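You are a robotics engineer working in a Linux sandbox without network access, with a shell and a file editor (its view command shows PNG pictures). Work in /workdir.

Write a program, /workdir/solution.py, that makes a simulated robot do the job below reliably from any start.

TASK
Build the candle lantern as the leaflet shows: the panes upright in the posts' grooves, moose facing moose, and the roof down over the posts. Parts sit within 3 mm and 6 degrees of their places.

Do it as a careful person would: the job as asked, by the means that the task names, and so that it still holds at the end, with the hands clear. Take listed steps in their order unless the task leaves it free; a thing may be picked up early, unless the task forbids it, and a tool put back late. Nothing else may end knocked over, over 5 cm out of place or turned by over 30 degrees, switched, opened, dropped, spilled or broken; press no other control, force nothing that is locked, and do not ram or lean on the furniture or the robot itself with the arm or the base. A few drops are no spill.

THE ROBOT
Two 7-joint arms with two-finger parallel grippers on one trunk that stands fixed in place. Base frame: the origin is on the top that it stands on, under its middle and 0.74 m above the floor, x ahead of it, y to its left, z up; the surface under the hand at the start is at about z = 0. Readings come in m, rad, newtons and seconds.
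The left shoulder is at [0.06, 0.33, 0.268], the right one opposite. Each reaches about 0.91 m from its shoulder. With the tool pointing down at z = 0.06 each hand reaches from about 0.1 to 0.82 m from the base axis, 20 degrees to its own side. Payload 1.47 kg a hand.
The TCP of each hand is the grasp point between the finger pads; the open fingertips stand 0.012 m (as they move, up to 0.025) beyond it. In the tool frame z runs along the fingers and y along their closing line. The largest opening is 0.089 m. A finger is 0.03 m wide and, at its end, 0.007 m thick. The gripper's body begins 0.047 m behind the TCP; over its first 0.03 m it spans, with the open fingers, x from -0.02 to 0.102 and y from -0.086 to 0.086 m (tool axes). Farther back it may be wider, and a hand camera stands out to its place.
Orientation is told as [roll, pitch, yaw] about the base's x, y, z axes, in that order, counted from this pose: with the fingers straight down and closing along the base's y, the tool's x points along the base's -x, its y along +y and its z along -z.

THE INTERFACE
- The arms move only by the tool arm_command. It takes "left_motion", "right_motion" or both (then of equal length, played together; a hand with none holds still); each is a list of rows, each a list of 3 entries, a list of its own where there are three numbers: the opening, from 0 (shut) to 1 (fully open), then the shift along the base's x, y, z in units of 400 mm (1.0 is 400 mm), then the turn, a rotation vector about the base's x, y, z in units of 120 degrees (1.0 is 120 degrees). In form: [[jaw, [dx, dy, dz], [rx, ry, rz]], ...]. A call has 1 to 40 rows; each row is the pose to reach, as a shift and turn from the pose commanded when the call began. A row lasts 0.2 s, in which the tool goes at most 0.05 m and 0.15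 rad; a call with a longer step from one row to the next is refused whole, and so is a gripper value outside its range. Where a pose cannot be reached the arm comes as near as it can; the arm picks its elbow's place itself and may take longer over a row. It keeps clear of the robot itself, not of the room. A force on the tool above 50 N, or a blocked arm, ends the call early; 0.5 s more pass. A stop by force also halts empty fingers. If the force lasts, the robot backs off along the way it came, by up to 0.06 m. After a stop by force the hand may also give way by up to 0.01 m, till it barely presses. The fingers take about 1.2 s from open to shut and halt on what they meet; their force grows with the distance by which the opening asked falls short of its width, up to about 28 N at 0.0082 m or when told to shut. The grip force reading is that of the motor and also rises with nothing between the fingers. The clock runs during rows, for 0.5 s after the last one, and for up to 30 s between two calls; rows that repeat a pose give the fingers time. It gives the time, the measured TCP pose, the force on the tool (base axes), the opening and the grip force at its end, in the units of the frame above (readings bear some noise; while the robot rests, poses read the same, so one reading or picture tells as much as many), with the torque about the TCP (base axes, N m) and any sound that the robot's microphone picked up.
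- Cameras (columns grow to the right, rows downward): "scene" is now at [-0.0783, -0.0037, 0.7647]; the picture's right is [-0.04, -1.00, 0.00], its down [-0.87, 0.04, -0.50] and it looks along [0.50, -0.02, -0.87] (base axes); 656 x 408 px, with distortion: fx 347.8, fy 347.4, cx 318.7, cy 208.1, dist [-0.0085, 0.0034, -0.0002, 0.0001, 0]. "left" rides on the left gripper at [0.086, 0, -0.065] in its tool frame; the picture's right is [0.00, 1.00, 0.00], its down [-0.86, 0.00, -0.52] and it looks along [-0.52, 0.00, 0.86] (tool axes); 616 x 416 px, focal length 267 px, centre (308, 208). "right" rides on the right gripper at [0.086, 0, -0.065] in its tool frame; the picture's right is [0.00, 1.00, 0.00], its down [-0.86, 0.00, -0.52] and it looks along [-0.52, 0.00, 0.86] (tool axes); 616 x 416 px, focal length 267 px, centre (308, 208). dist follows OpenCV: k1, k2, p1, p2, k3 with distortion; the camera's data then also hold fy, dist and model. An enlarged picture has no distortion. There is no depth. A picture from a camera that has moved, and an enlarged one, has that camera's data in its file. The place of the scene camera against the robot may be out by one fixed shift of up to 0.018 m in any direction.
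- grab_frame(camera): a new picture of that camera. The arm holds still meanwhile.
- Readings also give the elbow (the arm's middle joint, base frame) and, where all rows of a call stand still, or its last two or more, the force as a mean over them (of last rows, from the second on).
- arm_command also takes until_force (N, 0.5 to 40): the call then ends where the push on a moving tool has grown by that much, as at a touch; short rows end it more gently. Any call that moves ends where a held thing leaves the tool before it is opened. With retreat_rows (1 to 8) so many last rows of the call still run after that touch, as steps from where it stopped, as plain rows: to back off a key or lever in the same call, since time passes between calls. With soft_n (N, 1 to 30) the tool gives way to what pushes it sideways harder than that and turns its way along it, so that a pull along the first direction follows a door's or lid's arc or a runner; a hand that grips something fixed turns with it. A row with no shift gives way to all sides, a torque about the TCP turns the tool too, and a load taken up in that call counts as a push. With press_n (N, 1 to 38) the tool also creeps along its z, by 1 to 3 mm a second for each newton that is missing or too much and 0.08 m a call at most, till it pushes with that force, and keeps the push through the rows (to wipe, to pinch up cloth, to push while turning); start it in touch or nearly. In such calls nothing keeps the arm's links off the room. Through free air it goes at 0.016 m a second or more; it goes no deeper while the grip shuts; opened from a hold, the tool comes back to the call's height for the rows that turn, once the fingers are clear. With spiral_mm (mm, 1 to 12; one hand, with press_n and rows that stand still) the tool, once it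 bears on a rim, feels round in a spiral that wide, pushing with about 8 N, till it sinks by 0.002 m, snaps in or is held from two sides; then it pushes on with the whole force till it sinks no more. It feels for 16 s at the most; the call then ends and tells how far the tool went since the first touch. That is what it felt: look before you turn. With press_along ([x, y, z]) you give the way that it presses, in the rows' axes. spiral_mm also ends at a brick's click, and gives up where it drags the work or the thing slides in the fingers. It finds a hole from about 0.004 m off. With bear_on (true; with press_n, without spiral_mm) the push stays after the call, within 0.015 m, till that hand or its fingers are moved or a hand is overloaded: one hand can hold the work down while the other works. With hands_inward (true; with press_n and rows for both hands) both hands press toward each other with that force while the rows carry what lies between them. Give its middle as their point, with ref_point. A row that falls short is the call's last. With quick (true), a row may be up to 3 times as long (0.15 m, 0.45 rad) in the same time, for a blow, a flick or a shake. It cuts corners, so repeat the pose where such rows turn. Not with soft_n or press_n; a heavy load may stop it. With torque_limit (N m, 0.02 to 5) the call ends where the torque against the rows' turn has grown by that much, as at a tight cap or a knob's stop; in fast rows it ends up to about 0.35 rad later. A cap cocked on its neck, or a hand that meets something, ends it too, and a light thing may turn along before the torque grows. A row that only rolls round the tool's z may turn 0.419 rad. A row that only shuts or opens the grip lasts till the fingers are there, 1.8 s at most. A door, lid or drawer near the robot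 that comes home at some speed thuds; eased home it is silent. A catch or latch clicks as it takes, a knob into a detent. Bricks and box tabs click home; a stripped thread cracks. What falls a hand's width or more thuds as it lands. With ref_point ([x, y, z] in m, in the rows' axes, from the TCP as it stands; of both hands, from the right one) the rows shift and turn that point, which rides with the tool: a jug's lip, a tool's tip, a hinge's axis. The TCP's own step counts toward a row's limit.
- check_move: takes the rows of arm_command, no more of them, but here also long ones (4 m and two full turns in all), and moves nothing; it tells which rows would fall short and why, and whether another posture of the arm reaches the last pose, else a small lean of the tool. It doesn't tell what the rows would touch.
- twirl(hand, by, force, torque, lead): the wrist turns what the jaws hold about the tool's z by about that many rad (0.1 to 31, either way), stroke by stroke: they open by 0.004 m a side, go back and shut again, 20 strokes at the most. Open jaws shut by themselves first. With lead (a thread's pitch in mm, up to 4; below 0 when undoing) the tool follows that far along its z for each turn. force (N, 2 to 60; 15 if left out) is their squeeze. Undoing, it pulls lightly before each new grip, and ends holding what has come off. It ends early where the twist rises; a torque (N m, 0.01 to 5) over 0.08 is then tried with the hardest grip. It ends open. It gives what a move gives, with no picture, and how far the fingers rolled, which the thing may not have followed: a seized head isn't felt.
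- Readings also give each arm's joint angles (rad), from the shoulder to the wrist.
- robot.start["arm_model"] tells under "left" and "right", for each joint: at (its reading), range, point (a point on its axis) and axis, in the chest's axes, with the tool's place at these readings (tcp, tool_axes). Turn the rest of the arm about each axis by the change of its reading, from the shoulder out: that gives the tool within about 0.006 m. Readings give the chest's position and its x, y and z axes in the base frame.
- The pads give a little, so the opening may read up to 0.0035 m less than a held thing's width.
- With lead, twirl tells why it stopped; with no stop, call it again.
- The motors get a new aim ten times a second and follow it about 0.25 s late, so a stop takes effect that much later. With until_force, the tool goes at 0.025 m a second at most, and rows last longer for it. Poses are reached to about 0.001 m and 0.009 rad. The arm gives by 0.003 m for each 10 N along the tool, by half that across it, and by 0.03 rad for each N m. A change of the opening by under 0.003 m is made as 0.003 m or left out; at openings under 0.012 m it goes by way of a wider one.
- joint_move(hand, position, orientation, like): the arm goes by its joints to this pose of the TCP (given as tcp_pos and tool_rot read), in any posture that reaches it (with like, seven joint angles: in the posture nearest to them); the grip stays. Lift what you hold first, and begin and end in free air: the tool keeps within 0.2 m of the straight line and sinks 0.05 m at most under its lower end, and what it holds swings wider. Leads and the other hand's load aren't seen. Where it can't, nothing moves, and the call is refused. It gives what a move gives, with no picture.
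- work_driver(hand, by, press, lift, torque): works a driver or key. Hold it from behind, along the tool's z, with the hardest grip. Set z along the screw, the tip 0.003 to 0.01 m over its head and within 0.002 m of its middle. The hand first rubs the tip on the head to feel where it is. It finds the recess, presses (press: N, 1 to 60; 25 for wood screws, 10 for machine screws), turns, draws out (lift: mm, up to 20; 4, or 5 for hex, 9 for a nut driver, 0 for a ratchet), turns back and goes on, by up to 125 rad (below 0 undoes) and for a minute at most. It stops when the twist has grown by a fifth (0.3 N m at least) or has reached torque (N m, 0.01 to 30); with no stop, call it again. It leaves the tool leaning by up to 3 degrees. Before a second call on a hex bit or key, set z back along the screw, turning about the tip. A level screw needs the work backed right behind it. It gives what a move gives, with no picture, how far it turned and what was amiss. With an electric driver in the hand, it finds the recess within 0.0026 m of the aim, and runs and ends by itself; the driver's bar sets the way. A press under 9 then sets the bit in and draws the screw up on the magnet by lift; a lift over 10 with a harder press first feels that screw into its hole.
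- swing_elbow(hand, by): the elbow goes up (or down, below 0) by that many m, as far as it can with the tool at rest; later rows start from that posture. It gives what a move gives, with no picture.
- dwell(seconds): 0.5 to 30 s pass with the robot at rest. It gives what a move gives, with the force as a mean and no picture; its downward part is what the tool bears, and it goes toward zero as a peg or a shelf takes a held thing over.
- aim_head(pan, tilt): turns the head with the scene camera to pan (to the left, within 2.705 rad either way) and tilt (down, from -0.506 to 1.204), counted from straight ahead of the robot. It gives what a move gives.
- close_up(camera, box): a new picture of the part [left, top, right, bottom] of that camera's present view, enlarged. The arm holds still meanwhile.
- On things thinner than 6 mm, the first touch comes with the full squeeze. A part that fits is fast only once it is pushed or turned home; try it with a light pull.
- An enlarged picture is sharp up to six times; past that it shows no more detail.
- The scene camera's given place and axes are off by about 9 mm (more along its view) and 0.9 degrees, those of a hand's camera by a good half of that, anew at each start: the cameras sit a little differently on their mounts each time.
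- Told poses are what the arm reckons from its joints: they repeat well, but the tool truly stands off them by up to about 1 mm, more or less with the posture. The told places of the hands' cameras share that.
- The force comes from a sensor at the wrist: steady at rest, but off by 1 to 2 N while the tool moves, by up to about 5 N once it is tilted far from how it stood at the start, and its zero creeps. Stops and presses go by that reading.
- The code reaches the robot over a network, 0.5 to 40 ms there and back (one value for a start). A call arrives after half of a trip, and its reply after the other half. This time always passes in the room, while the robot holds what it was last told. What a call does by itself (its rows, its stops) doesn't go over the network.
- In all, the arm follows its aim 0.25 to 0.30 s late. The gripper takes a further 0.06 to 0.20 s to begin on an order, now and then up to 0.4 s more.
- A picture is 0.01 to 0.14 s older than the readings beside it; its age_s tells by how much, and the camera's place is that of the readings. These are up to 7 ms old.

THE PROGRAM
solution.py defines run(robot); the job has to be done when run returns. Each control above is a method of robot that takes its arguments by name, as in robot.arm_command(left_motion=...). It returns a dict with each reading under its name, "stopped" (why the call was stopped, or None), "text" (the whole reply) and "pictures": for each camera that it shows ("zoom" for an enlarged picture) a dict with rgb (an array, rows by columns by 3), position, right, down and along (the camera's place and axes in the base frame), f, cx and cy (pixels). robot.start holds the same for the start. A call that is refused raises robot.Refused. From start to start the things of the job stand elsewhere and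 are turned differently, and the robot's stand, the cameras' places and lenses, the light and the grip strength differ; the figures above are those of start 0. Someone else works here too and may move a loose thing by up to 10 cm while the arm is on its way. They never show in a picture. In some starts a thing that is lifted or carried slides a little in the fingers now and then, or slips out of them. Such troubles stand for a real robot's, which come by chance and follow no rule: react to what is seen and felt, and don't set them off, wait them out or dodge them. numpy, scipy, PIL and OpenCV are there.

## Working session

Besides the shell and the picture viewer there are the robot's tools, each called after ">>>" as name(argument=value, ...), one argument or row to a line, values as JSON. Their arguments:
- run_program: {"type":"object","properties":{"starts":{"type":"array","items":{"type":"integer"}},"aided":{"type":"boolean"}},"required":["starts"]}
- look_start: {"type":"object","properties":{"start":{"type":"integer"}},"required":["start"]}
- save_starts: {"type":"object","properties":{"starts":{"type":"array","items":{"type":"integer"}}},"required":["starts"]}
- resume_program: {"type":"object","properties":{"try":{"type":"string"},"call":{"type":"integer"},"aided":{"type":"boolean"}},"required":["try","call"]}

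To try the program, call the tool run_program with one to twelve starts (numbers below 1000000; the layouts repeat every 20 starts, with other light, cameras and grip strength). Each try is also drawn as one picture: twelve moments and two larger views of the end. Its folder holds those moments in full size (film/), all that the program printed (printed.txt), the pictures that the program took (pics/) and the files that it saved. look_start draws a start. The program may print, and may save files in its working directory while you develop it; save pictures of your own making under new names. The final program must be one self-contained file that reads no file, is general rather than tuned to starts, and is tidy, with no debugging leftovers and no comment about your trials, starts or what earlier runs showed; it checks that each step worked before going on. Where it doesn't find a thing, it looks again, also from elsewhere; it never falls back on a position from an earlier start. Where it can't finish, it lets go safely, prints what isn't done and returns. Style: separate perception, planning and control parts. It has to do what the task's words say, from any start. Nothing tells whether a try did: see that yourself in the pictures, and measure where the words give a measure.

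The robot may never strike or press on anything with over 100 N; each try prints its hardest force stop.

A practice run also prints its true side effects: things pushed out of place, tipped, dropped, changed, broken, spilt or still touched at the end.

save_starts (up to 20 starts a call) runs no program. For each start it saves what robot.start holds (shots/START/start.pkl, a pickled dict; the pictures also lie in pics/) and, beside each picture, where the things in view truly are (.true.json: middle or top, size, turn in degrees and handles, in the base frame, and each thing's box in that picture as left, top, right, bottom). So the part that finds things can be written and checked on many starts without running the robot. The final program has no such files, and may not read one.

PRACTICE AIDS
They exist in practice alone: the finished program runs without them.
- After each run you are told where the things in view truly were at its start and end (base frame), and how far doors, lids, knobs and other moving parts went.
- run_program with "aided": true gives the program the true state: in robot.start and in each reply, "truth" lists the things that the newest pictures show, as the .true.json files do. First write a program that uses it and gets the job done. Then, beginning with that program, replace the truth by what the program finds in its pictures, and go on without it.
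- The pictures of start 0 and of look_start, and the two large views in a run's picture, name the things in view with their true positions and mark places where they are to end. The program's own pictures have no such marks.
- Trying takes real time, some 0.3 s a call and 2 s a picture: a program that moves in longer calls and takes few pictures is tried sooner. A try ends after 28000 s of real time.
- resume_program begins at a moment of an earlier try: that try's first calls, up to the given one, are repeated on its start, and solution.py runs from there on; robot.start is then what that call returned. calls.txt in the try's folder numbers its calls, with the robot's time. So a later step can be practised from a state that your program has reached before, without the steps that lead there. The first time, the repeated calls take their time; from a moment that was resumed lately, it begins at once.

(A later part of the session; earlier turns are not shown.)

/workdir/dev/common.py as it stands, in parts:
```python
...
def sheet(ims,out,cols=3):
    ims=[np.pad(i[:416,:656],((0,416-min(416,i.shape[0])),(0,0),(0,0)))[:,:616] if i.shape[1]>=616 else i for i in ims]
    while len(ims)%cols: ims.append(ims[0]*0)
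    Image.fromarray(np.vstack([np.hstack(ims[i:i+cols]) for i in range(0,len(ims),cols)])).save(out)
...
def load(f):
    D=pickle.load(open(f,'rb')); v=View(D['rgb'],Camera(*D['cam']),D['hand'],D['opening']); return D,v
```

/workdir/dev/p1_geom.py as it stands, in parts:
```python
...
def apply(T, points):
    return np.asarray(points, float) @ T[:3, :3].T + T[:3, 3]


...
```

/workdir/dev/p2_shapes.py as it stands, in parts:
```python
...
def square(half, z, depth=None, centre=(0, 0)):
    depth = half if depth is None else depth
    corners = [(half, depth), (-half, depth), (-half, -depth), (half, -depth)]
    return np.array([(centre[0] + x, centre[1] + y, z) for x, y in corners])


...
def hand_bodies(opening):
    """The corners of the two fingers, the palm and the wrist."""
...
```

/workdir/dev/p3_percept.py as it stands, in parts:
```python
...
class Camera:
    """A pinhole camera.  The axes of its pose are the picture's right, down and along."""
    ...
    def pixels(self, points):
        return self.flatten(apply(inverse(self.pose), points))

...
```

>>> run_program(
  starts=[80,81,82,83,84,85,86,87,88,89,63,64],
)

```text
start 80: the program ran to its end; ended at 431 s after 334 calls; force stops 0; side effects: none; picture: runs/021_start80/film.png
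truly, at the start (base frame, m): lantern base middle [0.344, -0.007, 0.017], turned 77.0 degrees; pillar candle middle [0.524, 0.261, 0.03], turned 84.0 degrees; grooved post middle [0.3, 0.28, 0.075], turned -59.0 degrees; grooved post middle [0.351, 0.311, 0.075], turned 31.0 degrees; grooved post middle [0.331, 0.229, 0.075], turned 31.0 degrees; grooved post middle [0.382, 0.26, 0.075], turned -149.0 degrees; moose pane middle [0.387, -0.234, 0.062], turned -66.0 degrees; pine pane middle [0.427, -0.325, 0.062], turned -66.0 degrees; moose pane middle [0.478, -0.303, 0.062], turned -66.0 degrees; pine pane middle [0.438, -0.211, 0.062], turned -66.0 degrees; copper roof middle [0.231, -0.232, 0.035], turned 81.0 degrees; pane block middle [0.432, -0.268, 0.012], turned -66.0 degrees; lantern leaflet middle [0.641, 0.01, 0.133], turned -89.0 degrees; post block middle [0.341, 0.27, 0.012], turned -59.0 degrees
truly, at the end (base frame, m): lantern base middle [0.344, -0.007, 0.017], turned 77.0 degrees; pillar candle middle [0.344, -0.007, 0.052], turned -75.0 degrees; grooved post middle [0.379, -0.063, 0.073], turned -103.0 degrees; grooved post middle [0.31, 0.048, 0.073], turned 76.0 degrees; grooved post middle [0.4, 0.028, 0.073], turned -13.0 degrees; grooved post middle [0.289, -0.042, 0.073], turned 166.0 degrees; moose pane middle [0.334, -0.053, 0.078], turned -13.0 degrees; pine pane middle [0.299, 0.003, 0.078], turned 77.0 degrees; moose pane middle [0.355, 0.037, 0.078], turned -13.0 degrees; pine pane middle [0.39, -0.017, 0.078], turned -103.0 degrees; copper roof middle [0.229, -0.232, 0.035], turned 91.0 degrees; pressure gauge middle [0.276, 0.64, 0.021], turned -90.0 degrees; filter pad middle [0.451, 0.537, 0.071], turned -90.0 degrees;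 hollow frame middle [0.451, 0.572, 0.071], turned -90.0 degrees; end plate middle [0.451, 0.502, 0.071], turned -90.0 degrees; filter pad middle [0.451, 0.607, 0.071], turned -90.0 degrees
Setback: the roof slipped out of the fingers
Setback: the roof is lost
Setback: the roof is lost
Setback: the roof is lost
Not done: roof
real 599s, 334 calls

start 81: the program ran to its end; ended at 454 s after 328 calls; force stops 0; side effects: none; picture: runs/021_start81/film.png
truly, at the start (base frame, m): lantern base middle [0.36, 0.036, 0.017], turned 91.0 degrees; pillar candle middle [0.486, 0.109, 0.03], turned 21.0 degrees; grooved post middle [0.401, 0.284, 0.075], turned -103.0 degrees; grooved post middle [0.459, 0.271, 0.075], turned -13.0 degrees; grooved post middle [0.387, 0.226, 0.075], turned -13.0 degrees; grooved post middle [0.446, 0.212, 0.075], turned 167.0 degrees; moose pane middle [0.401, -0.244, 0.062], turned -63.0 degrees; pine pane middle [0.445, -0.333, 0.062], turned -63.0 degrees; moose pane middle [0.495, -0.308, 0.062], turned -63.0 degrees; pine pane middle [0.451, -0.219, 0.062], turned -63.0 degrees; copper roof middle [0.128, -0.127, 0.035], turned 9.0 degrees; pane block middle [0.448, -0.276, 0.012], turned -63.0 degrees; post block middle [0.423, 0.248, 0.012], turned -103.0 degrees; lantern leaflet middle [0.641, 0.07, 0.133], turned -95.0 degrees; end plate middle [0.451, 0.502, 0.071], turned -90.0 degrees
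truly, at the end (base frame, m): lantern base middle [0.36, 0.035, 0.017], turned 92.0 degrees; pillar candle middle [0.36, 0.036, 0.052], turned 60.0 degrees; grooved post middle [0.316, -0.012, 0.073], turned -179.0 degrees; grooved post middle [0.408, -0.009, 0.073], turned -88.0 degrees; grooved post middle [0.405, 0.083, 0.073], turned 2.0 degrees; grooved post middle [0.313, 0.08, 0.073], turned 92.0 degrees; moose pane middle [0.36, 0.081, 0.078], turned 2.0 degrees; pine pane middle [0.315, 0.034, 0.078], turned 92.0 degrees; moose pane middle [0.363, -0.01, 0.078], turned 2.0 degrees; pine pane middle [0.407, 0.038, 0.078], turned -88.0 degrees; copper roof middle [0.361, 0.036, 0.16], turned 2.0 degrees; pressure gauge middle [0.276, 0.64, 0.021], turned -90.0 degrees; filter pad middle [0.451, 0.537, 0.071], turned -90.0 degrees; hollow frame middle [0.451, 0.572, 0.071], turned -90.0 degrees; end plate middle [0.451, 0.502, 0.071], turned -90.0 degrees; filter pad middle [0.451, 0.607, 0.071], turned -90.0 degrees
The lantern is built.
real 617s, 328 calls

start 82: the program ran to its end; ended at 497 s after 412 calls; force stops 0; side effects: none; picture: runs/021_start82/film.png
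truly, at the start (base frame, m): lantern base middle [0.173, 0.182, 0.017], turned 53.0 degrees; pillar candle middle [0.432, 0.108, 0.03], turned -107.0 degrees; grooved post middle [0.371, 0.268, 0.075], turned -75.0 degrees; grooved post middle [0.429, 0.283, 0.075], turned 15.0 degrees; grooved post middle [0.386, 0.21, 0.075], turned 15.0 degrees; grooved post middle [0.444, 0.225, 0.075], turned -165.0 degrees; moose pane middle [0.326, -0.146, 0.062], turned -80.0 degrees; pine pane middle [0.344, -0.245, 0.062], turned -80.0 degrees; moose pane middle [0.398, -0.235, 0.062], turned -80.0 degrees; pine pane middle [0.381, -0.137, 0.062], turned -80.0 degrees; copper roof middle [0.195, -0.164, 0.035], turned 145.0 degrees; post block middle [0.408, 0.247, 0.012], turned -75.0 degrees; end plate middle [0.451, 0.502, 0.071], turned -90.0 degrees; pane block middle [0.362, -0.191, 0.012], turned -80.0 degrees; filter pad middle [0.451, 0.537, 0.071], turned -90.0 degrees; lantern leaflet middle [0.609, 0.003, 0.133], turned -89.0 degrees
truly, at the end (base frame, m): lantern base middle [0.173, 0.182, 0.017], turned 52.0 degrees; pillar candle middle [0.174, 0.183, 0.052], turned -130.0 degrees; grooved post middle [0.164, 0.246, 0.073], turned 52.0 degrees; grooved post middle [0.238, 0.191, 0.073], turned -37.0 degrees; grooved post middle [0.109, 0.174, 0.073], turned 143.0 degrees; grooved post middle [0.182, 0.118, 0.073], turned -127.0 degrees; moose pane middle [0.21, 0.154, 0.078], turned -127.0 degrees; pine pane middle [0.146, 0.145, 0.078], turned -37.0 degrees; copper roof middle [0.173, 0.182, 0.16], turned 53.0 degrees; pressure gauge middle [0.276, 0.64, 0.021], turned -90.0 degrees; filter pad middle [0.451, 0.537, 0.071], turned -90.0 degrees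; hollow frame middle [0.451, 0.572, 0.071], turned -90.0 degrees; end plate middle [0.451, 0.502, 0.071], turned -90.0 degrees; filter pad middle [0.451, 0.607, 0.071], turned -90.0 degrees; waffle plate middle [0.451, 0.642, 0.071], turned 90.0 degrees; filter pad middle [0.451, 0.677, 0.071], turned -90.0 degrees
The lantern is built.
real 696s, 412 calls

start 83: the program ran to its end; ended at 490 s after 369 calls; force stops 0; side effects: none; picture: runs/021_start83/film.png
truly, at the start (base frame, m): lantern base middle [0.369, 0.071, 0.017], turned -180.0 degrees; pillar candle middle [0.223, 0.361, 0.03], turned -104.0 degrees; grooved post middle [0.282, 0.262, 0.075], turned -92.0 degrees; grooved post middle [0.342, 0.26, 0.075], turned -2.0 degrees; grooved post middle [0.28, 0.202, 0.075], turned -2.0 degrees; grooved post middle [0.34, 0.2, 0.075], turned 178.0 degrees; moose pane middle [0.347, -0.122, 0.062], turned -87.0 degrees; pine pane middle [0.353, -0.222, 0.062], turned -87.0 degrees; moose pane middle [0.409, -0.218, 0.062], turned -87.0 degrees; pine pane middle [0.402, -0.118, 0.062], turned -87.0 degrees; copper roof middle [0.208, -0.292, 0.035], turned -56.0 degrees; pane block middle [0.378, -0.17, 0.012], turned -87.0 degrees; lantern leaflet middle [0.55, 0.02, 0.133], turned -90.0 degrees; post block middle [0.311, 0.231, 0.012], turned -92.0 degrees
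truly, at the end (base frame, m): lantern base middle [0.369, 0.071, 0.017], turned 180.0 degrees; pillar candle middle [0.369, 0.071, 0.052], turned -85.0 degrees; grooved post middle [0.415, 0.024, 0.073], turned -90.0 degrees; grooved post middle [0.416, 0.117, 0.073], turned 0.0 degrees; grooved post middle [0.324, 0.117, 0.073], turned 90.0 degrees; grooved post middle [0.323, 0.025, 0.073], turned 180.0 degrees; moose pane middle [0.324, 0.071, 0.078], turned -90.0 degrees; pine pane middle [0.369, 0.024, 0.078], turned -1.0 degrees; moose pane middle [0.416, 0.071, 0.078], turned -91.0 degrees; pine pane middle [0.37, 0.117, 0.078], turned 180.0 degrees; copper roof middle [0.369, 0.072, 0.16], turned 90.0 degrees; filter pad middle [0.351, 0.537, 0.071], turned -90.0 degrees; end plate middle [0.351, 0.502, 0.071], turned -90.0 degrees; waffle plate middle [0.351, 0.642, 0.071], turned 90.0 degrees; filter pad middle [0.351, 0.677, 0.071], turned -90.0 degrees; slotted block middle [0.351, 0.59, 0.015], turned -90.0 degrees
The lantern is built.
real 681s, 369 calls

start 84: the program ran to its end; ended at 452 s after 347 calls; force stops 0; side effects: none; picture: runs/021_start84/film.png
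truly, at the start (base frame, m): lantern base middle [0.358, 0.018, 0.017], turned 1.0 degrees; pillar candle middle [0.202, 0.049, 0.03], turned 129.0 degrees; grooved post middle [0.301, 0.231, 0.075], turned -120.0 degrees; grooved post middle [0.353, 0.2, 0.075], turned -30.0 degrees; grooved post middle [0.271, 0.179, 0.075], turned -30.0 degrees; grooved post middle [0.323, 0.149, 0.075], turned 150.0 degrees; moose pane middle [0.394, -0.197, 0.062], turned -93.0 degrees; pine pane middle [0.389, -0.296, 0.062], turned -93.0 degrees; moose pane middle [0.444, -0.299, 0.062], turned -93.0 degrees; pine pane middle [0.45, -0.2, 0.062], turned -93.0 degrees; copper roof middle [0.128, -0.174, 0.035], turned -35.0 degrees; pane block middle [0.419, -0.248, 0.012], turned -93.0 degrees; lantern leaflet middle [0.561, 0.122, 0.133], turned -91.0 degrees; post block middle [0.312, 0.19, 0.012], turned -120.0 degrees
truly, at the end (base frame, m): lantern base middle [0.358, 0.018, 0.017], turned 1.0 degrees; grooved post middle [0.313, -0.029, 0.073], turned 180.0 degrees; grooved post middle [0.405, -0.028, 0.073], turned -88.0 degrees; grooved post middle [0.404, 0.064, 0.073], turned 1.0 degrees; grooved post middle [0.312, 0.063, 0.073], turned 90.0 degrees; moose pane middle [0.313, 0.018, 0.078], turned -89.0 degrees; pine pane middle [0.359, -0.029, 0.078], turned 1.0 degrees; moose pane middle [0.404, 0.019, 0.078], turned -89.0 degrees; pine pane middle [0.359, 0.063, 0.078], turned 1.0 degrees; copper roof middle [0.358, 0.018, 0.16], turned -89.0 degrees; filter pad middle [0.401, 0.537, 0.071], turned -90.0 degrees; hollow frame middle [0.401, 0.572, 0.071], turned -90.0 degrees; end plate middle [0.401, 0.502, 0.071], turned -90.0 degrees; filter pad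 middle [0.401, 0.607, 0.071], turned -90.0 degrees; pressure gauge middle [0.226, 0.64, 0.021], turned -90.0 degrees; waffle plate middle [0.401, 0.642, 0.071], turned 90.0 degrees
The lantern is built.
real 609s, 347 calls

start 85: the program ran to its end; ended at 485 s after 443 calls; force stops 0; side effects: none; picture: runs/021_start85/film.png
truly, at the start (base frame, m): lantern base middle [0.397, 0.048, 0.017], turned -89.0 degrees; pillar candle middle [0.173, 0.239, 0.03], turned 166.0 degrees; grooved post middle [0.327, 0.222, 0.075], turned -80.0 degrees; grooved post middle [0.387, 0.232, 0.075], turned 10.0 degrees; grooved post middle [0.337, 0.163, 0.075], turned 10.0 degrees; grooved post middle [0.397, 0.173, 0.075], turned -170.0 degrees; moose pane middle [0.333, -0.258, 0.062], turned -90.0 degrees; pine pane middle [0.334, -0.358, 0.062], turned -90.0 degrees; moose pane middle [0.39, -0.358, 0.062], turned -90.0 degrees; pine pane middle [0.389, -0.258, 0.062], turned -90.0 degrees; copper roof middle [0.22, -0.009, 0.035], turned 1.0 degrees; pane block middle [0.361, -0.308, 0.012], turned -90.0 degrees; lantern leaflet middle [0.595, -0.021, 0.133], turned -89.0 degrees; post block middle [0.362, 0.197, 0.012], turned -80.0 degrees; end plate middle [0.401, 0.452, 0.071], turned -90.0 degrees
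truly, at the end (base frame, m): lantern base middle [0.397, 0.048, 0.017], turned -89.0 degrees; grooved post middle [0.444, 0.003, 0.073], turned -89.0 degrees; grooved post middle [0.442, 0.095, 0.073], turned 1.0 degrees; grooved post middle [0.35, 0.092, 0.073], turned 92.0 degrees; grooved post middle [0.352, 0.0, 0.073], turned -179.0 degrees; moose pane middle [0.397, 0.093, 0.078], turned 1.0 degrees; moose pane middle [0.399, 0.002, 0.078], turned 1.0 degrees; pine pane middle [0.352, 0.047, 0.078], turned -89.0 degrees; copper roof middle [0.398, 0.047, 0.16], turned 1.0 degrees; hollow frame middle [0.401, 0.522, 0.071], turned -90.0 degrees; filter pad middle [0.401, 0.557, 0.071], turned -90.0 degrees; pressure gauge middle [0.226, 0.59, 0.021], turned -90.0 degrees; filter pad middle [0.401, 0.487, 0.071], turned -90.0 degrees; waffle plate middle [0.401, 0.592, 0.071], turned 90.0 degrees; end plate middle [0.401, 0.452, 0.071], turned -90.0 degrees; filter pad middle [0.401, 0.627, 0.071], turned -90.0 degrees
The lantern is built.
real 691s, 443 calls

start 86: the program ran to its end; ended at 452 s after 362 calls; force stops 0; side effects: none; picture: runs/021_start86/film.png
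truly, at the start (base frame, m): lantern base middle [0.382, 0.052, 0.017], turned 65.0 degrees; pillar candle middle [0.235, 0.155, 0.03], turned -72.0 degrees; grooved post middle [0.346, 0.315, 0.075], turned -71.0 degrees; grooved post middle [0.403, 0.334, 0.075], turned 19.0 degrees; grooved post middle [0.365, 0.258, 0.075], turned 19.0 degrees; grooved post middle [0.422, 0.277, 0.075], turned -161.0 degrees; moose pane middle [0.379, -0.184, 0.062], turned -109.0 degrees; pine pane middle [0.346, -0.279, 0.062], turned -109.0 degrees; moose pane middle [0.399, -0.297, 0.062], turned -109.0 degrees; pine pane middle [0.432, -0.202, 0.062], turned -109.0 degrees; copper roof middle [0.115, -0.183, 0.035], turned -71.0 degrees; pane block middle [0.389, -0.241, 0.012], turned -109.0 degrees; lantern leaflet middle [0.591, 0.082, 0.133], turned -92.0 degrees; post block middle [0.384, 0.296, 0.012], turned -71.0 degrees; end plate middle [0.401, 0.552, 0.071], turned -90.0 degrees
truly, at the end (base frame, m): lantern base middle [0.383, 0.051, 0.017], turned 65.0 degrees; grooved post middle [0.405, -0.01, 0.073], turned -115.0 degrees; grooved post middle [0.444, 0.074, 0.073], turned -25.0 degrees; grooved post middle [0.36, 0.113, 0.073], turned 65.0 degrees; grooved post middle [0.321, 0.029, 0.073], turned 155.0 degrees; moose pane middle [0.424, 0.032, 0.078], turned -115.0 degrees; pine pane middle [0.363, 0.011, 0.078], turned -25.0 degrees; moose pane middle [0.341, 0.071, 0.078], turned -115.0 degrees; pine pane middle [0.402, 0.093, 0.078], turned -25.0 degrees; copper roof middle [0.383, 0.052, 0.16], turned 65.0 degrees; end plate middle [0.401, 0.552, 0.071], turned -90.0 degrees; filter pad middle [0.401, 0.587, 0.071], turned -90.0 degrees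; hollow frame middle [0.401, 0.622, 0.071], turned -90.0 degrees; filter pad middle [0.401, 0.657, 0.071], turned -90.0 degrees; pressure gauge middle [0.226, 0.69, 0.021], turned -90.0 degrees; waffle plate middle [0.401, 0.692, 0.071], turned 90.0 degrees
The lantern is built.
real 630s, 362 calls

start 87: the program ran to its end; ended at 476 s after 330 calls; force stops 0; side effects: none; picture: runs/021_start87/film.png
truly, at the start (base frame, m): lantern base middle [0.179, 0.084, 0.017], turned -49.0 degrees; pillar candle middle [0.375, -0.077, 0.03], turned 78.0 degrees; grooved post middle [0.288, 0.336, 0.075], turned -118.0 degrees; grooved post middle [0.341, 0.308, 0.075], turned -28.0 degrees; grooved post middle [0.26, 0.283, 0.075], turned -28.0 degrees; grooved post middle [0.313, 0.255, 0.075], turned 152.0 degrees; moose pane middle [0.27, -0.185, 0.062], turned -82.0 degrees; pine pane middle [0.283, -0.284, 0.062], turned -82.0 degrees; moose pane middle [0.338, -0.276, 0.062], turned -82.0 degrees; pine pane middle [0.325, -0.177, 0.062], turned -82.0 degrees; copper roof middle [0.055, -0.145, 0.035], turned -116.0 degrees; lantern leaflet middle [0.549, 0.052, 0.133], turned -88.0 degrees; pane block middle [0.304, -0.23, 0.012], turned -82.0 degrees; post block middle [0.301, 0.296, 0.012], turned -118.0 degrees; end plate middle [0.351, 0.552, 0.071], turned -90.0 degrees; filter pad middle [0.351, 0.587, 0.071], turned -90.0 degrees
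truly, at the end (base frame, m): lantern base middle [0.179, 0.083, 0.017], turned -49.0 degrees; pillar candle middle [0.18, 0.083, 0.052], turned 45.0 degrees; grooved post middle [0.184, 0.148, 0.073], turned 41.0 degrees; grooved post middle [0.244, 0.078, 0.073], turned -49.0 degrees; grooved post middle [0.115, 0.088, 0.073], turned 131.0 degrees; grooved post middle [0.175, 0.018, 0.073], turned -139.0 degrees; pine pane middle [0.145, 0.053, 0.078], turned -49.0 degrees; moose pane middle [0.21, 0.048, 0.078], turned 41.0 degrees; copper roof middle [0.179, 0.083, 0.16], turned -140.0 degrees; end plate middle [0.351, 0.552, 0.071], turned -90.0 degrees; filter pad middle [0.351, 0.587, 0.071], turned -90.0 degrees; hollow frame middle [0.351, 0.622, 0.071], turned -90.0 degrees; filter pad middle [0.351, 0.657, 0.071], turned -90.0 degrees; waffle plate middle [0.351, 0.692, 0.071], turned 90.0 degrees; filter pad middle [0.351, 0.727, 0.071], turned -90.0 degrees; pressure gauge middle [0.176, 0.69, 0.021], turned -90.0 degrees
The lantern is built.
real 656s, 330 calls

start 88: the program ran to its end; ended at 473 s after 330 calls; force stops 0; side effects: none; picture: runs/021_start88/film.png
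truly, at the start (base frame, m): lantern base middle [0.356, 0.063, 0.017], turned 65.0 degrees; pillar candle middle [0.232, -0.006, 0.03], turned -83.0 degrees; grooved post middle [0.224, 0.258, 0.075], turned -94.0 degrees; grooved post middle [0.284, 0.254, 0.075], turned -4.0 degrees; grooved post middle [0.22, 0.198, 0.075], turned -4.0 degrees; grooved post middle [0.28, 0.194, 0.075], turned 176.0 degrees; moose pane middle [0.355, -0.112, 0.062], turned -97.0 degrees; pine pane middle [0.344, -0.212, 0.062], turned -97.0 degrees; moose pane middle [0.399, -0.218, 0.062], turned -97.0 degrees; pine pane middle [0.411, -0.119, 0.062], turned -97.0 degrees; copper roof middle [0.179, -0.131, 0.035], turned -46.0 degrees; pane block middle [0.377, -0.165, 0.012], turned -97.0 degrees; lantern leaflet middle [0.563, -0.044, 0.133], turned -93.0 degrees; post block middle [0.252, 0.226, 0.012], turned -94.0 degrees; end plate middle [0.401, 0.552, 0.071], turned -90.0 degrees; filter pad middle [0.401, 0.587, 0.071], turned -90.0 degrees
truly, at the end (base frame, m): lantern base middle [0.356, 0.063, 0.017], turned 65.0 degrees; grooved post middle [0.417, 0.086, 0.073], turned -25.0 degrees; grooved post middle [0.377, 0.002, 0.073], turned -115.0 degrees; grooved post middle [0.333, 0.124, 0.073], turned 66.0 degrees; grooved post middle [0.294, 0.041, 0.073], turned 155.0 degrees; moose pane middle [0.375, 0.104, 0.078], turned -25.0 degrees; pine pane middle [0.314, 0.083, 0.078], turned -115.0 degrees; moose pane middle [0.335, 0.021, 0.078], turned -25.0 degrees; copper roof middle [0.356, 0.063, 0.16], turned -25.0 degrees; end plate middle [0.401, 0.552, 0.071], turned -90.0 degrees; filter pad middle [0.401, 0.587, 0.071], turned -90.0 degrees; hollow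 frame middle [0.401, 0.622, 0.071], turned -90.0 degrees; filter pad middle [0.401, 0.657, 0.071], turned -90.0 degrees; pressure gauge middle [0.226, 0.69, 0.021], turned -90.0 degrees; waffle plate middle [0.401, 0.692, 0.071], turned 90.0 degrees; filter pad middle [0.401, 0.727, 0.071], turned -90.0 degrees
The lantern is built.
real 633s, 330 calls

start 89: the program ran to its end; ended at 467 s after 334 calls; force stops 0; side effects: none; picture: runs/021_start89/film.png
truly, at the start (base frame, m): lantern base middle [0.36, 0.062, 0.017], turned 53.0 degrees; pillar candle middle [0.505, -0.142, 0.03], turned 119.0 degrees; grooved post middle [0.258, 0.252, 0.075], turned -82.0 degrees; grooved post middle [0.318, 0.26, 0.075], turned 8.0 degrees; grooved post middle [0.267, 0.192, 0.075], turned 8.0 degrees; grooved post middle [0.326, 0.201, 0.075], turned -172.0 degrees; moose pane middle [0.34, -0.179, 0.062], turned -104.0 degrees; pine pane middle [0.316, -0.277, 0.062], turned -104.0 degrees; moose pane middle [0.371, -0.29, 0.062], turned -104.0 degrees; pine pane middle [0.394, -0.192, 0.062], turned -104.0 degrees; copper roof middle [0.171, -0.174, 0.035], turned 125.0 degrees; post block middle [0.292, 0.226, 0.012], turned -82.0 degrees; pane block middle [0.355, -0.235, 0.012], turned -104.0 degrees; lantern leaflet middle [0.65, 0.02, 0.133], turned -90.0 degrees; end plate middle [0.451, 0.502, 0.071], turned -90.0 degrees; filter pad middle [0.451, 0.537, 0.071], turned -90.0 degrees
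truly, at the end (base frame, m): lantern base middle [0.36, 0.062, 0.017], turned 53.0 degrees; pillar candle middle [0.36, 0.062, 0.052], turned 67.0 degrees; grooved post middle [0.295, 0.053, 0.073], turned 143.0 degrees; grooved post middle [0.425, 0.071, 0.073], turned -38.0 degrees; grooved post middle [0.351, 0.127, 0.073], turned 54.0 degrees; grooved post middle [0.369, -0.002, 0.073], turned -127.0 degrees; moose pane middle [0.323, 0.09, 0.078], turned -127.0 degrees; pine pane middle [0.332, 0.026, 0.078], turned -37.0 degrees; pine pane middle [0.388, 0.099, 0.078], turned -37.0 degrees; copper roof middle [0.361, 0.062, 0.16], turned 143.0 degrees; pressure gauge middle [0.276, 0.64, 0.021], turned -90.0 degrees; filter pad middle [0.451, 0.537, 0.071], turned -90.0 degrees; hollow frame middle [0.451, 0.572, 0.071], turned -90.0 degrees; end plate middle [0.451, 0.502, 0.071], turned -90.0 degrees; filter pad middle [0.451, 0.607, 0.071], turned -90.0 degrees; waffle plate middle [0.451, 0.642, 0.071], turned 90.0 degrees
The lantern is built.
real 634s, 334 calls

start 63: the program ran to its end; ended at 481 s after 358 calls; force stops 0; side effects: none; picture: runs/021_start63/film.png
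truly, at the start (base frame, m): lantern base middle [0.369, 0.071, 0.017], turned -180.0 degrees; pillar candle middle [0.223, 0.361, 0.03], turned -104.0 degrees; grooved post middle [0.282, 0.262, 0.075], turned -92.0 degrees; grooved post middle [0.342, 0.26, 0.075], turned -2.0 degrees; grooved post middle [0.28, 0.202, 0.075], turned -2.0 degrees; grooved post middle [0.34, 0.2, 0.075], turned 178.0 degrees; moose pane middle [0.347, -0.122, 0.062], turned -87.0 degrees; pine pane middle [0.353, -0.222, 0.062], turned -87.0 degrees; moose pane middle [0.409, -0.218, 0.062], turned -87.0 degrees; pine pane middle [0.402, -0.118, 0.062], turned -87.0 degrees; copper roof middle [0.208, -0.292, 0.035], turned -56.0 degrees; lantern leaflet middle [0.55, 0.02, 0.133], turned -90.0 degrees; pane block middle [0.378, -0.17, 0.012], turned -87.0 degrees; post block middle [0.311, 0.231, 0.012], turned -92.0 degrees; end plate middle [0.351, 0.502, 0.071], turned -90.0 degrees; filter pad middle [0.351, 0.537, 0.071], turned -90.0 degrees
truly, at the end (base frame, m): lantern base middle [0.369, 0.071, 0.017], turned -180.0 degrees; grooved post middle [0.323, 0.117, 0.073], turned 91.0 degrees; grooved post middle [0.415, 0.025, 0.073], turned -90.0 degrees; grooved post middle [0.323, 0.025, 0.073], turned -180.0 degrees; moose pane middle [0.324, 0.071, 0.078], turned -90.0 degrees; pine pane middle [0.37, 0.118, 0.078], turned -180.0 degrees; copper roof middle [0.37, 0.072, 0.16], turned 90.0 degrees; filter pad middle [0.351, 0.537, 0.071], turned -90.0 degrees; hollow frame middle [0.351, 0.572, 0.071], turned -90.0 degrees; end plate middle [0.351, 0.502, 0.071], turned -90.0 degrees; filter pad middle [0.351, 0.607, 0.071], turned -90.0 degrees; waffle plate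 middle [0.351, 0.642, 0.071], turned 90.0 degrees; filter pad middle [0.351, 0.677, 0.071], turned -90.0 degrees; pressure gauge middle [0.176, 0.64, 0.021], turned -90.0 degrees; slotted block middle [0.351, 0.59, 0.015], turned -90.0 degrees
The lantern is built.
real 648s, 358 calls

start 64: the program ran to its end; ended at 448 s after 347 calls; force stops 0; side effects: none; picture: runs/021_start64/film.png
truly, at the start (base frame, m): lantern base middle [0.358, 0.018, 0.017], turned 1.0 degrees; pillar candle middle [0.202, 0.049, 0.03], turned 129.0 degrees; grooved post middle [0.301, 0.231, 0.075], turned -120.0 degrees; grooved post middle [0.353, 0.2, 0.075], turned -30.0 degrees; grooved post middle [0.271, 0.179, 0.075], turned -30.0 degrees; grooved post middle [0.323, 0.149, 0.075], turned 150.0 degrees; moose pane middle [0.394, -0.197, 0.062], turned -93.0 degrees; pine pane middle [0.389, -0.296, 0.062], turned -93.0 degrees; moose pane middle [0.444, -0.299, 0.062], turned -93.0 degrees; pine pane middle [0.45, -0.2, 0.062], turned -93.0 degrees; copper roof middle [0.128, -0.174, 0.035], turned -35.0 degrees; pane block middle [0.419, -0.248, 0.012], turned -93.0 degrees; lantern leaflet middle [0.561, 0.122, 0.133], turned -91.0 degrees; post block middle [0.312, 0.19, 0.012], turned -120.0 degrees
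truly, at the end (base frame, m): lantern base middle [0.358, 0.018, 0.017], turned 1.0 degrees; grooved post middle [0.313, -0.028, 0.073], turned -180.0 degrees; grooved post middle [0.405, -0.028, 0.073], turned -89.0 degrees; grooved post middle [0.404, 0.065, 0.073], turned 1.0 degrees; grooved post middle [0.312, 0.064, 0.073], turned 91.0 degrees; moose pane middle [0.313, 0.018, 0.078], turned -89.0 degrees; pine pane middle [0.359, -0.028, 0.078], turned 0.0 degrees; moose pane middle [0.405, 0.019, 0.078], turned -90.0 degrees; pine pane middle [0.359, 0.065, 0.078], turned 0.0 degrees; copper roof middle [0.359, 0.018, 0.16], turned -89.0 degrees; filter pad middle [0.401, 0.537, 0.071], turned -90.0 degrees; hollow frame middle [0.401, 0.572, 0.071], turned -90.0 degrees; end plate middle [0.401, 0.502, 0.071], turned -90.0 degrees; filter pad middle [0.401, 0.607, 0.071], turned -90.0 degrees; pressure gauge middle [0.226, 0.64, 0.021], turned -90.0 degrees; waffle plate middle [0.401, 0.642, 0.071], turned 90.0 degrees
The lantern is built.
real 618s, 347 calls
```

```bash
cd /workdir; ./ctx 021_start80 'SETBACK' 14 3; echo; for r in 014_start26 014_start27 017_start47 019_start49; do echo == $r; W=230 ./ctx $r 'left the tool' 3 0; done; ls runs/*/end.pkl
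```

```text
c316 check right hand would fall short: (row 4: the arm would meet the robot's body; short by 0.043 m and 0.0 rad; another posture of the arm reaches the last pose)
c317 check right hand would fall short: (row 4: the arm would meet the robot's body; short by 0.043 m and 0.0 rad; another posture of the arm reaches the last pose)
c319 plan 2.89 right [231.2 -232.3 66. ] y-99.2 r[-338. 55.] [343.7 -7. 191. ] y-102.6 r[-335. 75.]
c319 PICK right roof 
c321 r 8 [230.8 -232.8 121.8] [-0.002, -0.353, -1.731] F [0.5, 0.5, -0.4] w 0.06 
c322 r 12 g6 [231.3 -232.6 65.7] [-0.002, -0.353, -1.731] F [0.3, 0.7, -0.5] w 0.06 
c323 fit v59 roof s0.71 n326 [230.3 -232.1 0. ] y80.8  d [0.1 0.9 0. ] [0. 0. 0.]
c324 r 2 [231.4 -232.6 65.9] [0.0, -0.351, -1.731] F [0.6, 0.6, 0.3] w 0.0375 
c325 r 5 [231. -232.8 90.7] [-0.002, -0.351, -1.731] F [0.4, 0.5, -2.8] w 0.0375 
c325 FIT right 
c325 CHOOSE 
c326 plan 1.45 right [231. -232.8 90.7] y-99.2 r[-339. 57.] [343.7 -7.3 190.9] y-102.6 r[-336. 75.]
c326 INSERT right 
c328 r 13 [230.3 -232.7 243.6] [0.0, -0.346, -1.73] F [0.6, 0.8, -0.9] w 0.0053 STOP stopped in row 6 (right hand): the held thing left the tool; the commanded pose is now the
c328 SETBACK the roof slipped out of the fingers
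c328 TAKE_STOCK
c330 r 11 [239.4 -540.7 400. ] [-0.003, 0.002, -2.199] F [0.0, 0.4, -0.3] w 0.0 
c331 fit v60 base s0.81 n276 [343.1 -7.7 0. ] y77.2  d [3.4 0.4 0. ] [0. 0. -4.]

== 014_start26
c255 r 2 [434.3 -201.5 106.1] [-0.003, 0.003, 1.216] F [0.7, -0.2, 0.1] w 0.0029 
c256 r 5 [433.7 -201.8 130.8] [0.0, 0.004, 1.215] F [0.0, 0.1, -0.5] w 0.0029 
c256 INSERT right 
c258 r 17 [433.7 -201.7 265.3] [-0.003, 0.002, 1.215] F [-0.2, 0.3, -0.1] w 0.0 STOP stopped in row 5 (right hand): the held thing left the tool; the commanded pose is now the measured one || t: 336.2 left_tcp_pos: [0.2403, 0.5397
== 014_start27
c221 r 2 [325. -179.1 105.9] [0.0, 0.0, -1.442] F [0.7, 0.3, 0.3] w 0.0028 
c222 r 5 [324.4 -178.2 131.3] [-0.002, 0.0, -1.442] F [0.1, 0.2, -0.2] w 0.0028 
c222 INSERT right 
c224 r 14 [324.3 -179.1 264.9] [0.0, 0.0, -1.442] F [-0.1, -0.2, 0.1] w 0.0 STOP stopped in row 5 (right hand): the held thing left the tool; the commanded pose is now the measured one || t: 292.6 left_tcp_pos: [0.2396, 0.5397, 0.
== 017_start47
== 019_start49
c65 CHOOSE 
c66 plan 1.40 right [482.7 -90.3 77. ] y-45.2 r[-1. 4.] [358. 60.8 73.9] y-142.3 r[1. -2.]
c66 INSERT right 
c68 r 25 [479.8 -87.4 215.3] [0.003, 0.0, -0.815] F [-0.2, -0.1, 0.4] w 0.0 STOP stopped in row 6 (right hand): the held thing left the tool; the commanded pose is now the measured one || t: 82.8 left_tcp_pos: [0.2398, 0.5399, 0.3
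runs/013_start9/end.pkl
runs/014_start20/end.pkl
runs/014_start22/end.pkl
runs/014_start24/end.pkl
runs/014_start25/end.pkl
runs/014_start26/end.pkl
runs/014_start27/end.pkl
runs/014_start29/end.pkl
runs/017_start22/end.pkl
runs/017_start47/end.pkl
runs/019_start49/end.pkl
runs/021_start80/end.pklsed: invalid option -- '3'
Usage: sed [OPTION]... {script-only-if-no-other-script} [input-file]...

  -n, --quiet, --silent
                 suppress automatic printing of pattern space
      --debug
                 annotate program execution
  -e script, --expression=script
                 add the script to the commands to be executed
  -f script-file, --file=script-file
                 add the contents of script-file to the commands to be executed
  --follow-symlinks
                 follow symlinks when processing in place
  -i[SUFFIX], --in-place[=SUFFIX]
                 edit files in place (makes backup if SUFFIX supplied)
  -l N, --line-length=N
                 specify the desired line-wrap length for the 'l' command
  --posix
                 disable all GNU extensions.
  -E, -r, --regexp-extended
                 use extended regular expressions in the script
                 (for portability use POSIX -E).
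  -s, --separate
                 consider files as separate rather than as a single,
                 continuous long stream.
      --sandbox
                 operate in sandbox mode (disable e/r/w commands).
  -u, --unbuffered
                 load minimal amounts of data from the input files and flush
                 the output buffers more often
  -z, --null-data
                 separate lines by NUL characters
      --help     display this help and exit
      --version  output version information and exit

If no -e, --expression, -f, or --file option is given, then the first
non-option argument is taken as the sed script to interpret.  All
remaining arguments are names of input files; if no input files are
specified, then the standard input is read.

GNU sed home page: <https://www.gnu.org/software/sed/>.
General help using GNU software: <https://www.gnu.org/gethelp/>.
```

```bash
cd /workdir; cat > dev/t9.py <<'E'
exec(open('dev/common.py').read())
ims=[]
for n in ('hand0_88','hand0_20','hand1_88','hand1_20'):
    D=pickle.load(open(f'runs/020_start0/{n}.pkl','rb')); print(n,[np.shape(d) for d in D]); ims.append(D[0].astype(np.uint8))
sheet(ims,'m1.png',cols=2)
E
python3 dev/t9.py; tail -50 runs/020_start0/solution.py
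```

```text
hand0_88 [(416, 616, 3), (4, 4), (), (2,), (2,), (4, 4), ()]
hand0_20 [(416, 616, 3), (4, 4), (), (2,), (2,), (4, 4), ()]
hand1_88 [(416, 616, 3), (4, 4), (), (2,), (2,), (4, 4), ()]
hand1_20 [(416, 616, 3), (4, 4), (), (2,), (2,), (4, 4), ()]
        self.lens = None

    def aim(self, pan, tilt):
        self.robot.aim_head(pan=pan, tilt=tilt)
        self.lens = Camera.of_picture(self.robot.grab_frame(camera="scene")["pictures"]["scene"])

    def look(self, points):
        box = self.lens.at(self.lens.pose @ self.correction).box_round(points)
        picture = self.robot.close_up(camera="scene", box=box)["pictures"]["zoom"]
        camera = Camera.of_picture(picture)
        return View(picture["rgb"], camera.at(camera.pose @ self.correction))

    def look_at_bench(self):
        return self.look([(x, y, z) for x, z in ((-0.03, 0), (0.62, 0.14)) for y in (-0.46, 0.46)])
def rpy(T): return Rotation.from_matrix(T[:3,:3]).as_euler('xyz').tolist()
def run(robot):
    np.set_printoptions(suppress=True,precision=2,linewidth=200)
    b=Bench(); A=Arm(robot,'left',b); B=Arm(robot,'right',b)
    A.park(); B.park(); home=A.joints; print('home',home)
    P=np.array([0.34,-0.10,0.29]); rad=bearing('left',P)
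    def jm(T,**k):
        try: r=robot.joint_move(hand='left',position=T[:3,3].tolist(),orientation=rpy(T),**k)
        except robot.Refused as e: print('   refused',str(e)[:150]); return False
        A.note(r); A.aim=A.hand.pose; print('   ok t',r['t'],r['stopped'],np.array(A.joints),r['left_elbow'],round(distance(T,A.aim),4)); return True
    n=0
    for cam,az in ((0,0),(0,.5),(1,0),(1,.5),(1,-.4),(1,.9)):
        print('camera',('up','down')[cam],'az',az)
        # hand z points back to the shoulder
        T=upright(*P,rad+az)@pose(turn=(0,-QUARTER,0))@upright(0,0,0,np.pi*(1-cam))
        print('   camera z',(T@CAMERA_MOUNT)[2,3].round(3))
        if not jm(T): continue
        if az in(0,.5) :
          for name,wA,wB,back in (('post',.02,.04,.015),('pane',.081,.024,.013)):
            A.set_opening(wA); B.opening=wB; axis=apply(T,(0,0,-back)); 
            for turn in range(4):
                H=upright(axis[0],axis[1],0.43,rad+az+turn*QUARTER); 
                if not np.isfinite(strain('right',H)): continue
                way=crossing('right',B.aim,B.roll,H,.15,.7)
                res=''
                for dz in (.12,.10,.08,.07,.06,.05,.04,.03):
                    res+='.' if B.can_follow(way+[at_height(H,P[2]+dz)]) else 'X'
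                print('   ',name,'turn',turn,res)
          if n<2 and az==0 or n==1:
            H=upright(P[0],P[1]-.06,0.43,rad+az+np.pi+.8*n)
            if B.visit([H]):
                for w in (0.0888,0.02):
                    A.set_opening(w); v=B.look(apply(T,square(.12,.05))); import pickle; pickle.dump((v.rgb.astype(np.uint8),v.camera.pose,v.camera.f,v.camera.centre,v.camera.size,A.hand.pose,w),open('hand%d_%d.pkl'%(n,w*1000),'wb'))
                B.park()
            n+=1
        jm(PARKED['left'],like=home)
```

View /workdir/m1.png

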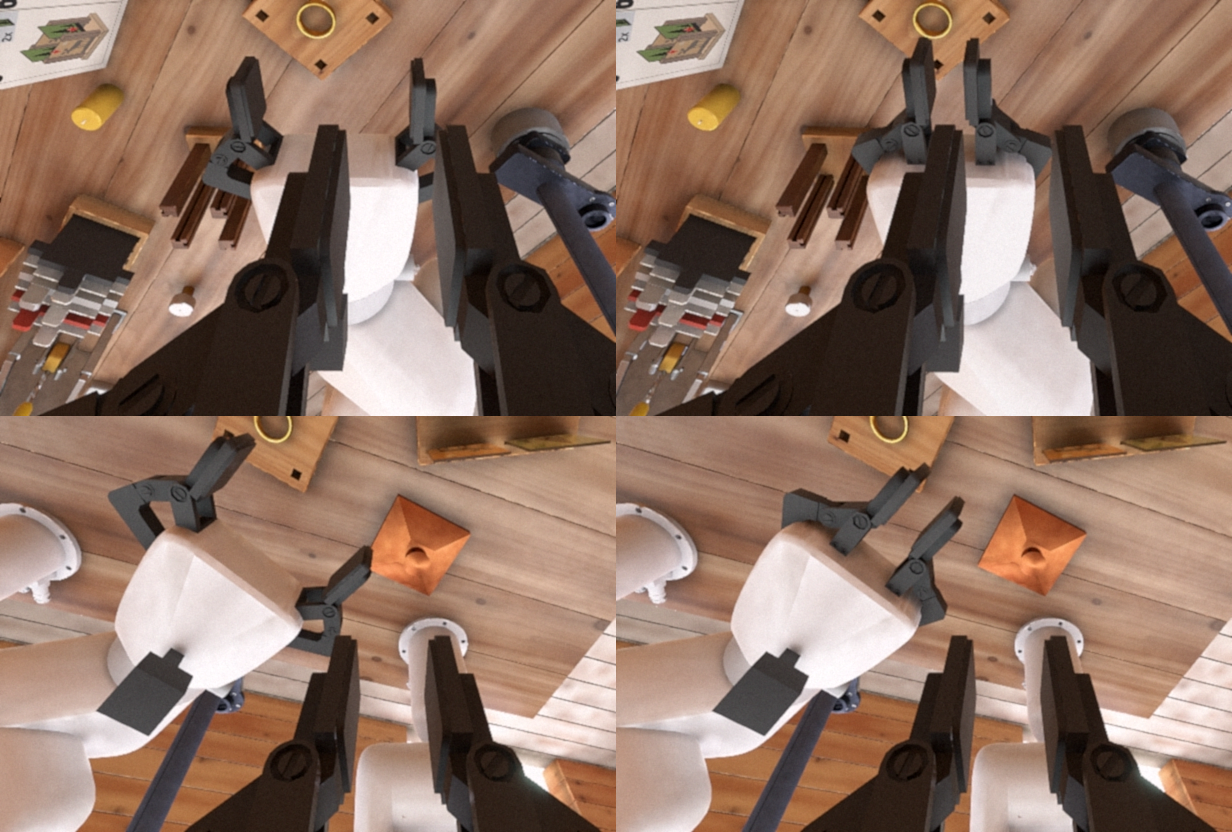

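```bash
cd /workdir; cat > dev/t8.py <<'E'
exec(open('dev/common.py').read())
ims=[]
for f in sys.argv[1:]:
    D=pickle.load(open(f,'rb')); ims.append(D['rgb'])
sheet(ims,'m2.png',cols=min(len(ims),2))
E
python3 dev/t8.py runs/014_start26/end.pkl runs/014_start27/end.pkl runs/017_start47/end.pkl runs/019_start49/end.pkl runs/021_start80/end.pkl; ls start0/pics; ls shots/0/pics
```

```text
000_left.json
000_left.png
000_right.json
000_right.png
000_scene.json
000_scene.png
000_left.json
000_left.png
000_left.true.json
000_right.json
000_right.png
000_right.true.json
000_scene.json
000_scene.png
000_scene.true.json
```

View /workdir/m2.png

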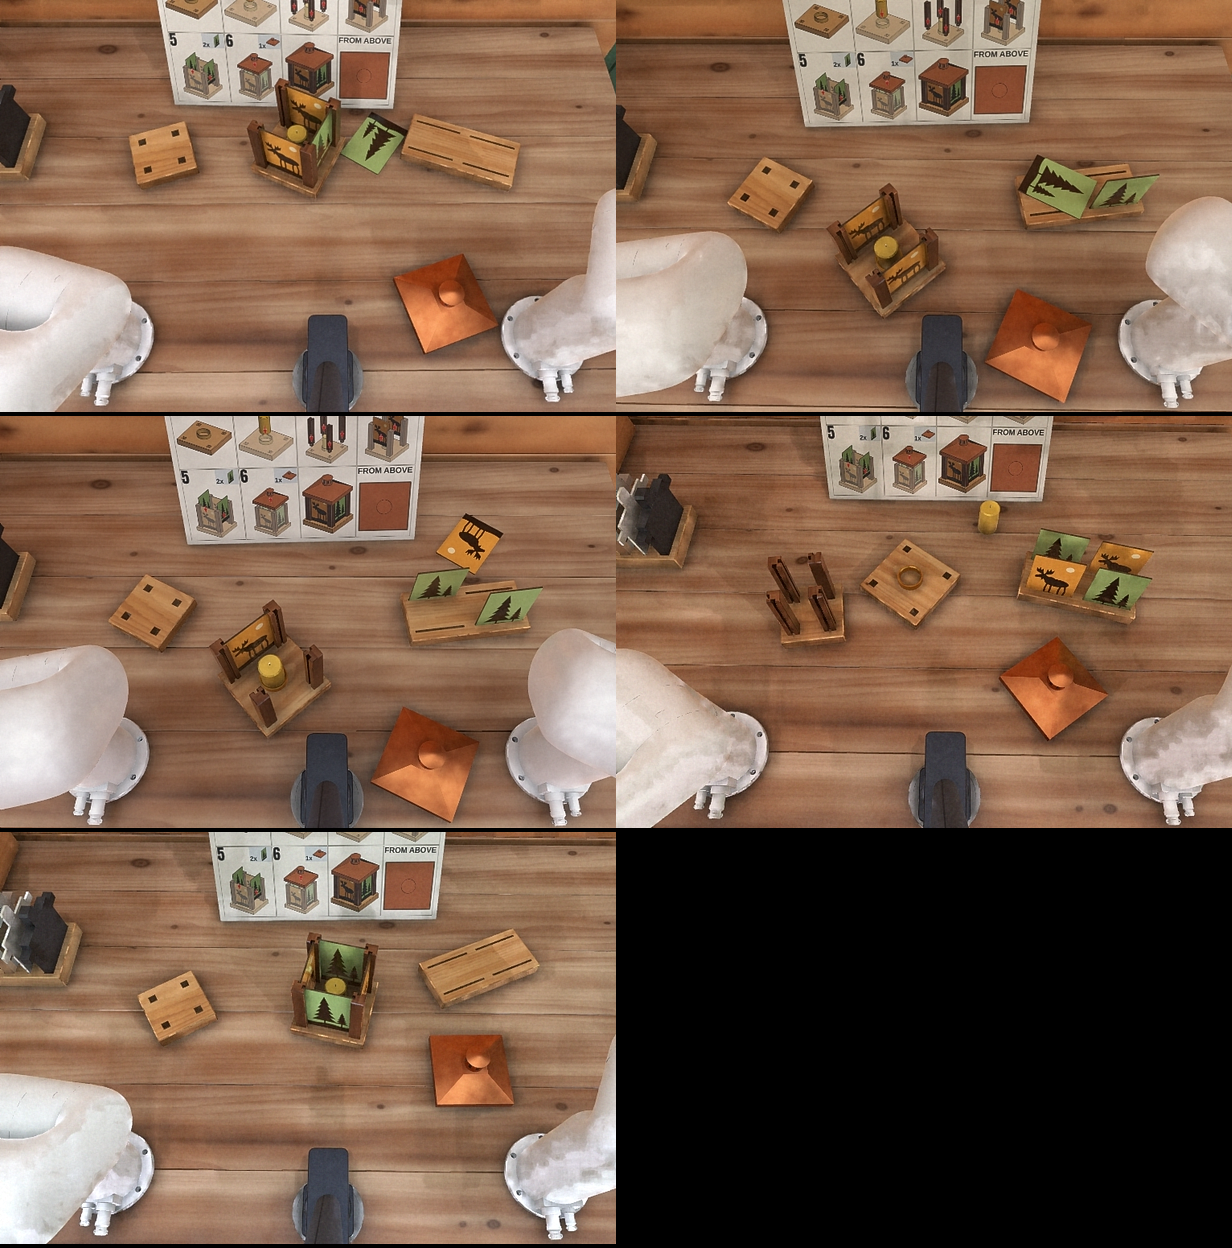

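```bash
cd /workdir; cat runs/020_start0/printed.txt | head -40 | cut -c1-200; python3 -c "
import json
for t in json.load(open('shots/0/pics/000_scene.true.json'))['things'][:8:2]: print(t)
"; cat > dev/t9.py <<'E'
exec(open('dev/common.py').read())
ims=[]
def bodies(o):
    b=hand_bodies(o)[:2]
    b.append(np.vstack([square(0.02,z,0.046+o*0.45) for z in (0.03,0.085)]))
    b.append(np.vstack([square(0.04,z,0.055) for z in (0.06,0.25)]))
    b.append(np.vstack([square(0.035,z,0.025,(-0.075,0)) for z in (0.047,0.12)]))
    return b
for n in ('hand0_88','hand0_20','hand1_88','hand1_20'):
    rgb,P,f,c,s,H,o=pickle.load(open(f'runs/020_start0/{n}.pkl','rb')); cam=Camera(P,f,c,s); im=rgb.copy()
    for b,col in zip(bodies(o),((0,255,0),(0,255,0),(255,255,0),(0,0,255),(255,0,255))):
        uv=cam.pixels(apply(H,b)); cv2.polylines(im,[cv2.convexHull(uv.astype(np.int32))],True,col,1)
    ims.append(im)
sheet(ims,'m1.png',cols=2)
E
python3 dev/t9.py
```

```text
home [-0.094, -0.749, -0.44, 2.091, -0.291, 1.742, -1.419]
camera up az 0
   camera z 0.376
solution.py:1393: UserWarning: Gimbal lock detected. Setting third angle to zero since it is not possible to uniquely determine all angles.
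  if not jm(T): continue
   ok t 12.9 None [-0.34 -1.18  1.42  2.67  3.06  0.88 -1.93] [-0.175, 0.1911, 0.3873] 0.0008
    post turn 0 ........
    post turn 2 ........
    post turn 3 ........
    pane turn 0 ........
    pane turn 2 ........
    pane turn 3 ........
   ok t 32.3 None [-0.09 -0.75 -0.44  2.09 -0.29  1.74 -1.42] [-0.1062, 0.3371, 0.5149] 0.0002
camera up az 0.5
   camera z 0.376
   ok t 37.3 None [ 2.43 -0.35 -1.11  2.62 -2.31  1.34  2.43] [0.1508, 0.346, 0.551] 0.0005
    post turn 0 ........
    post turn 1 ........
    post turn 2 ........
    post turn 3 ........
    pane turn 0 ........
    pane turn 1 ........
    pane turn 2 ........
    pane turn 3 ........
   ok t 56.3 None [-0.09 -0.75 -0.44  2.09 -0.3   1.74 -1.42] [-0.1069, 0.3369, 0.5141] 0.0002
camera down az 0
   camera z 0.204
   ok t 60.8 None [-0.34 -1.18  1.42  2.67  3.06  0.87  1.21] [-0.175, 0.1919, 0.3878] 0.0012
    post turn 0 ........
    post turn 2 ........
    post turn 3 ........
    pane turn 0 ........
    pane turn 2 ........
    pane turn 3 ........
   ok t 68.4 None [-0.09 -0.75 -0.44  2.09 -0.3   1.74 -1.42] [-0.1069, 0.336, 0.515] 0.0008
camera down az 0.5
   camera z 0.204
   ok t 71.3 None [ 1.28 -0.14  0.01  2.58 -2.21  1.1  -0.54] [0.0621, 0.321, 0.5661] 0.0007
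    post turn 0 ........
    post turn 1 ........
{'name': 'lantern base', 'centre': [0.344, -0.007, 0.017], 'size': [0.128, 0.128, 0.034], 'yaw': 77.0, 'tilt': 0, 'foot_top_z': [0.0, 0.034], 'box': [278, 180, 338, 236]}
{'name': 'grooved post', 'centre': [0.3, 0.28, 0.075], 'size': [0.02, 0.02, 0.129], 'yaw': -59.0, 'tilt': 0, 'foot_top_z': [0.01, 0.139], 'box': [165, 196, 194, 230]}
{'name': 'grooved post', 'centre': [0.331, 0.229, 0.075], 'size': [0.02, 0.02, 0.129], 'yaw': 31.0, 'tilt': 0, 'foot_top_z': [0.01, 0.139], 'box': [191, 182, 217, 217]}
{'name': 'moose pane', 'centre': [0.387, -0.234, 0.062], 'size': [0.081, 0.003, 0.112], 'yaw': -66.0, 'tilt': 2, 'foot_top_z': [0.006, 0.118], 'box': [383, 158, 419, 194]}
```

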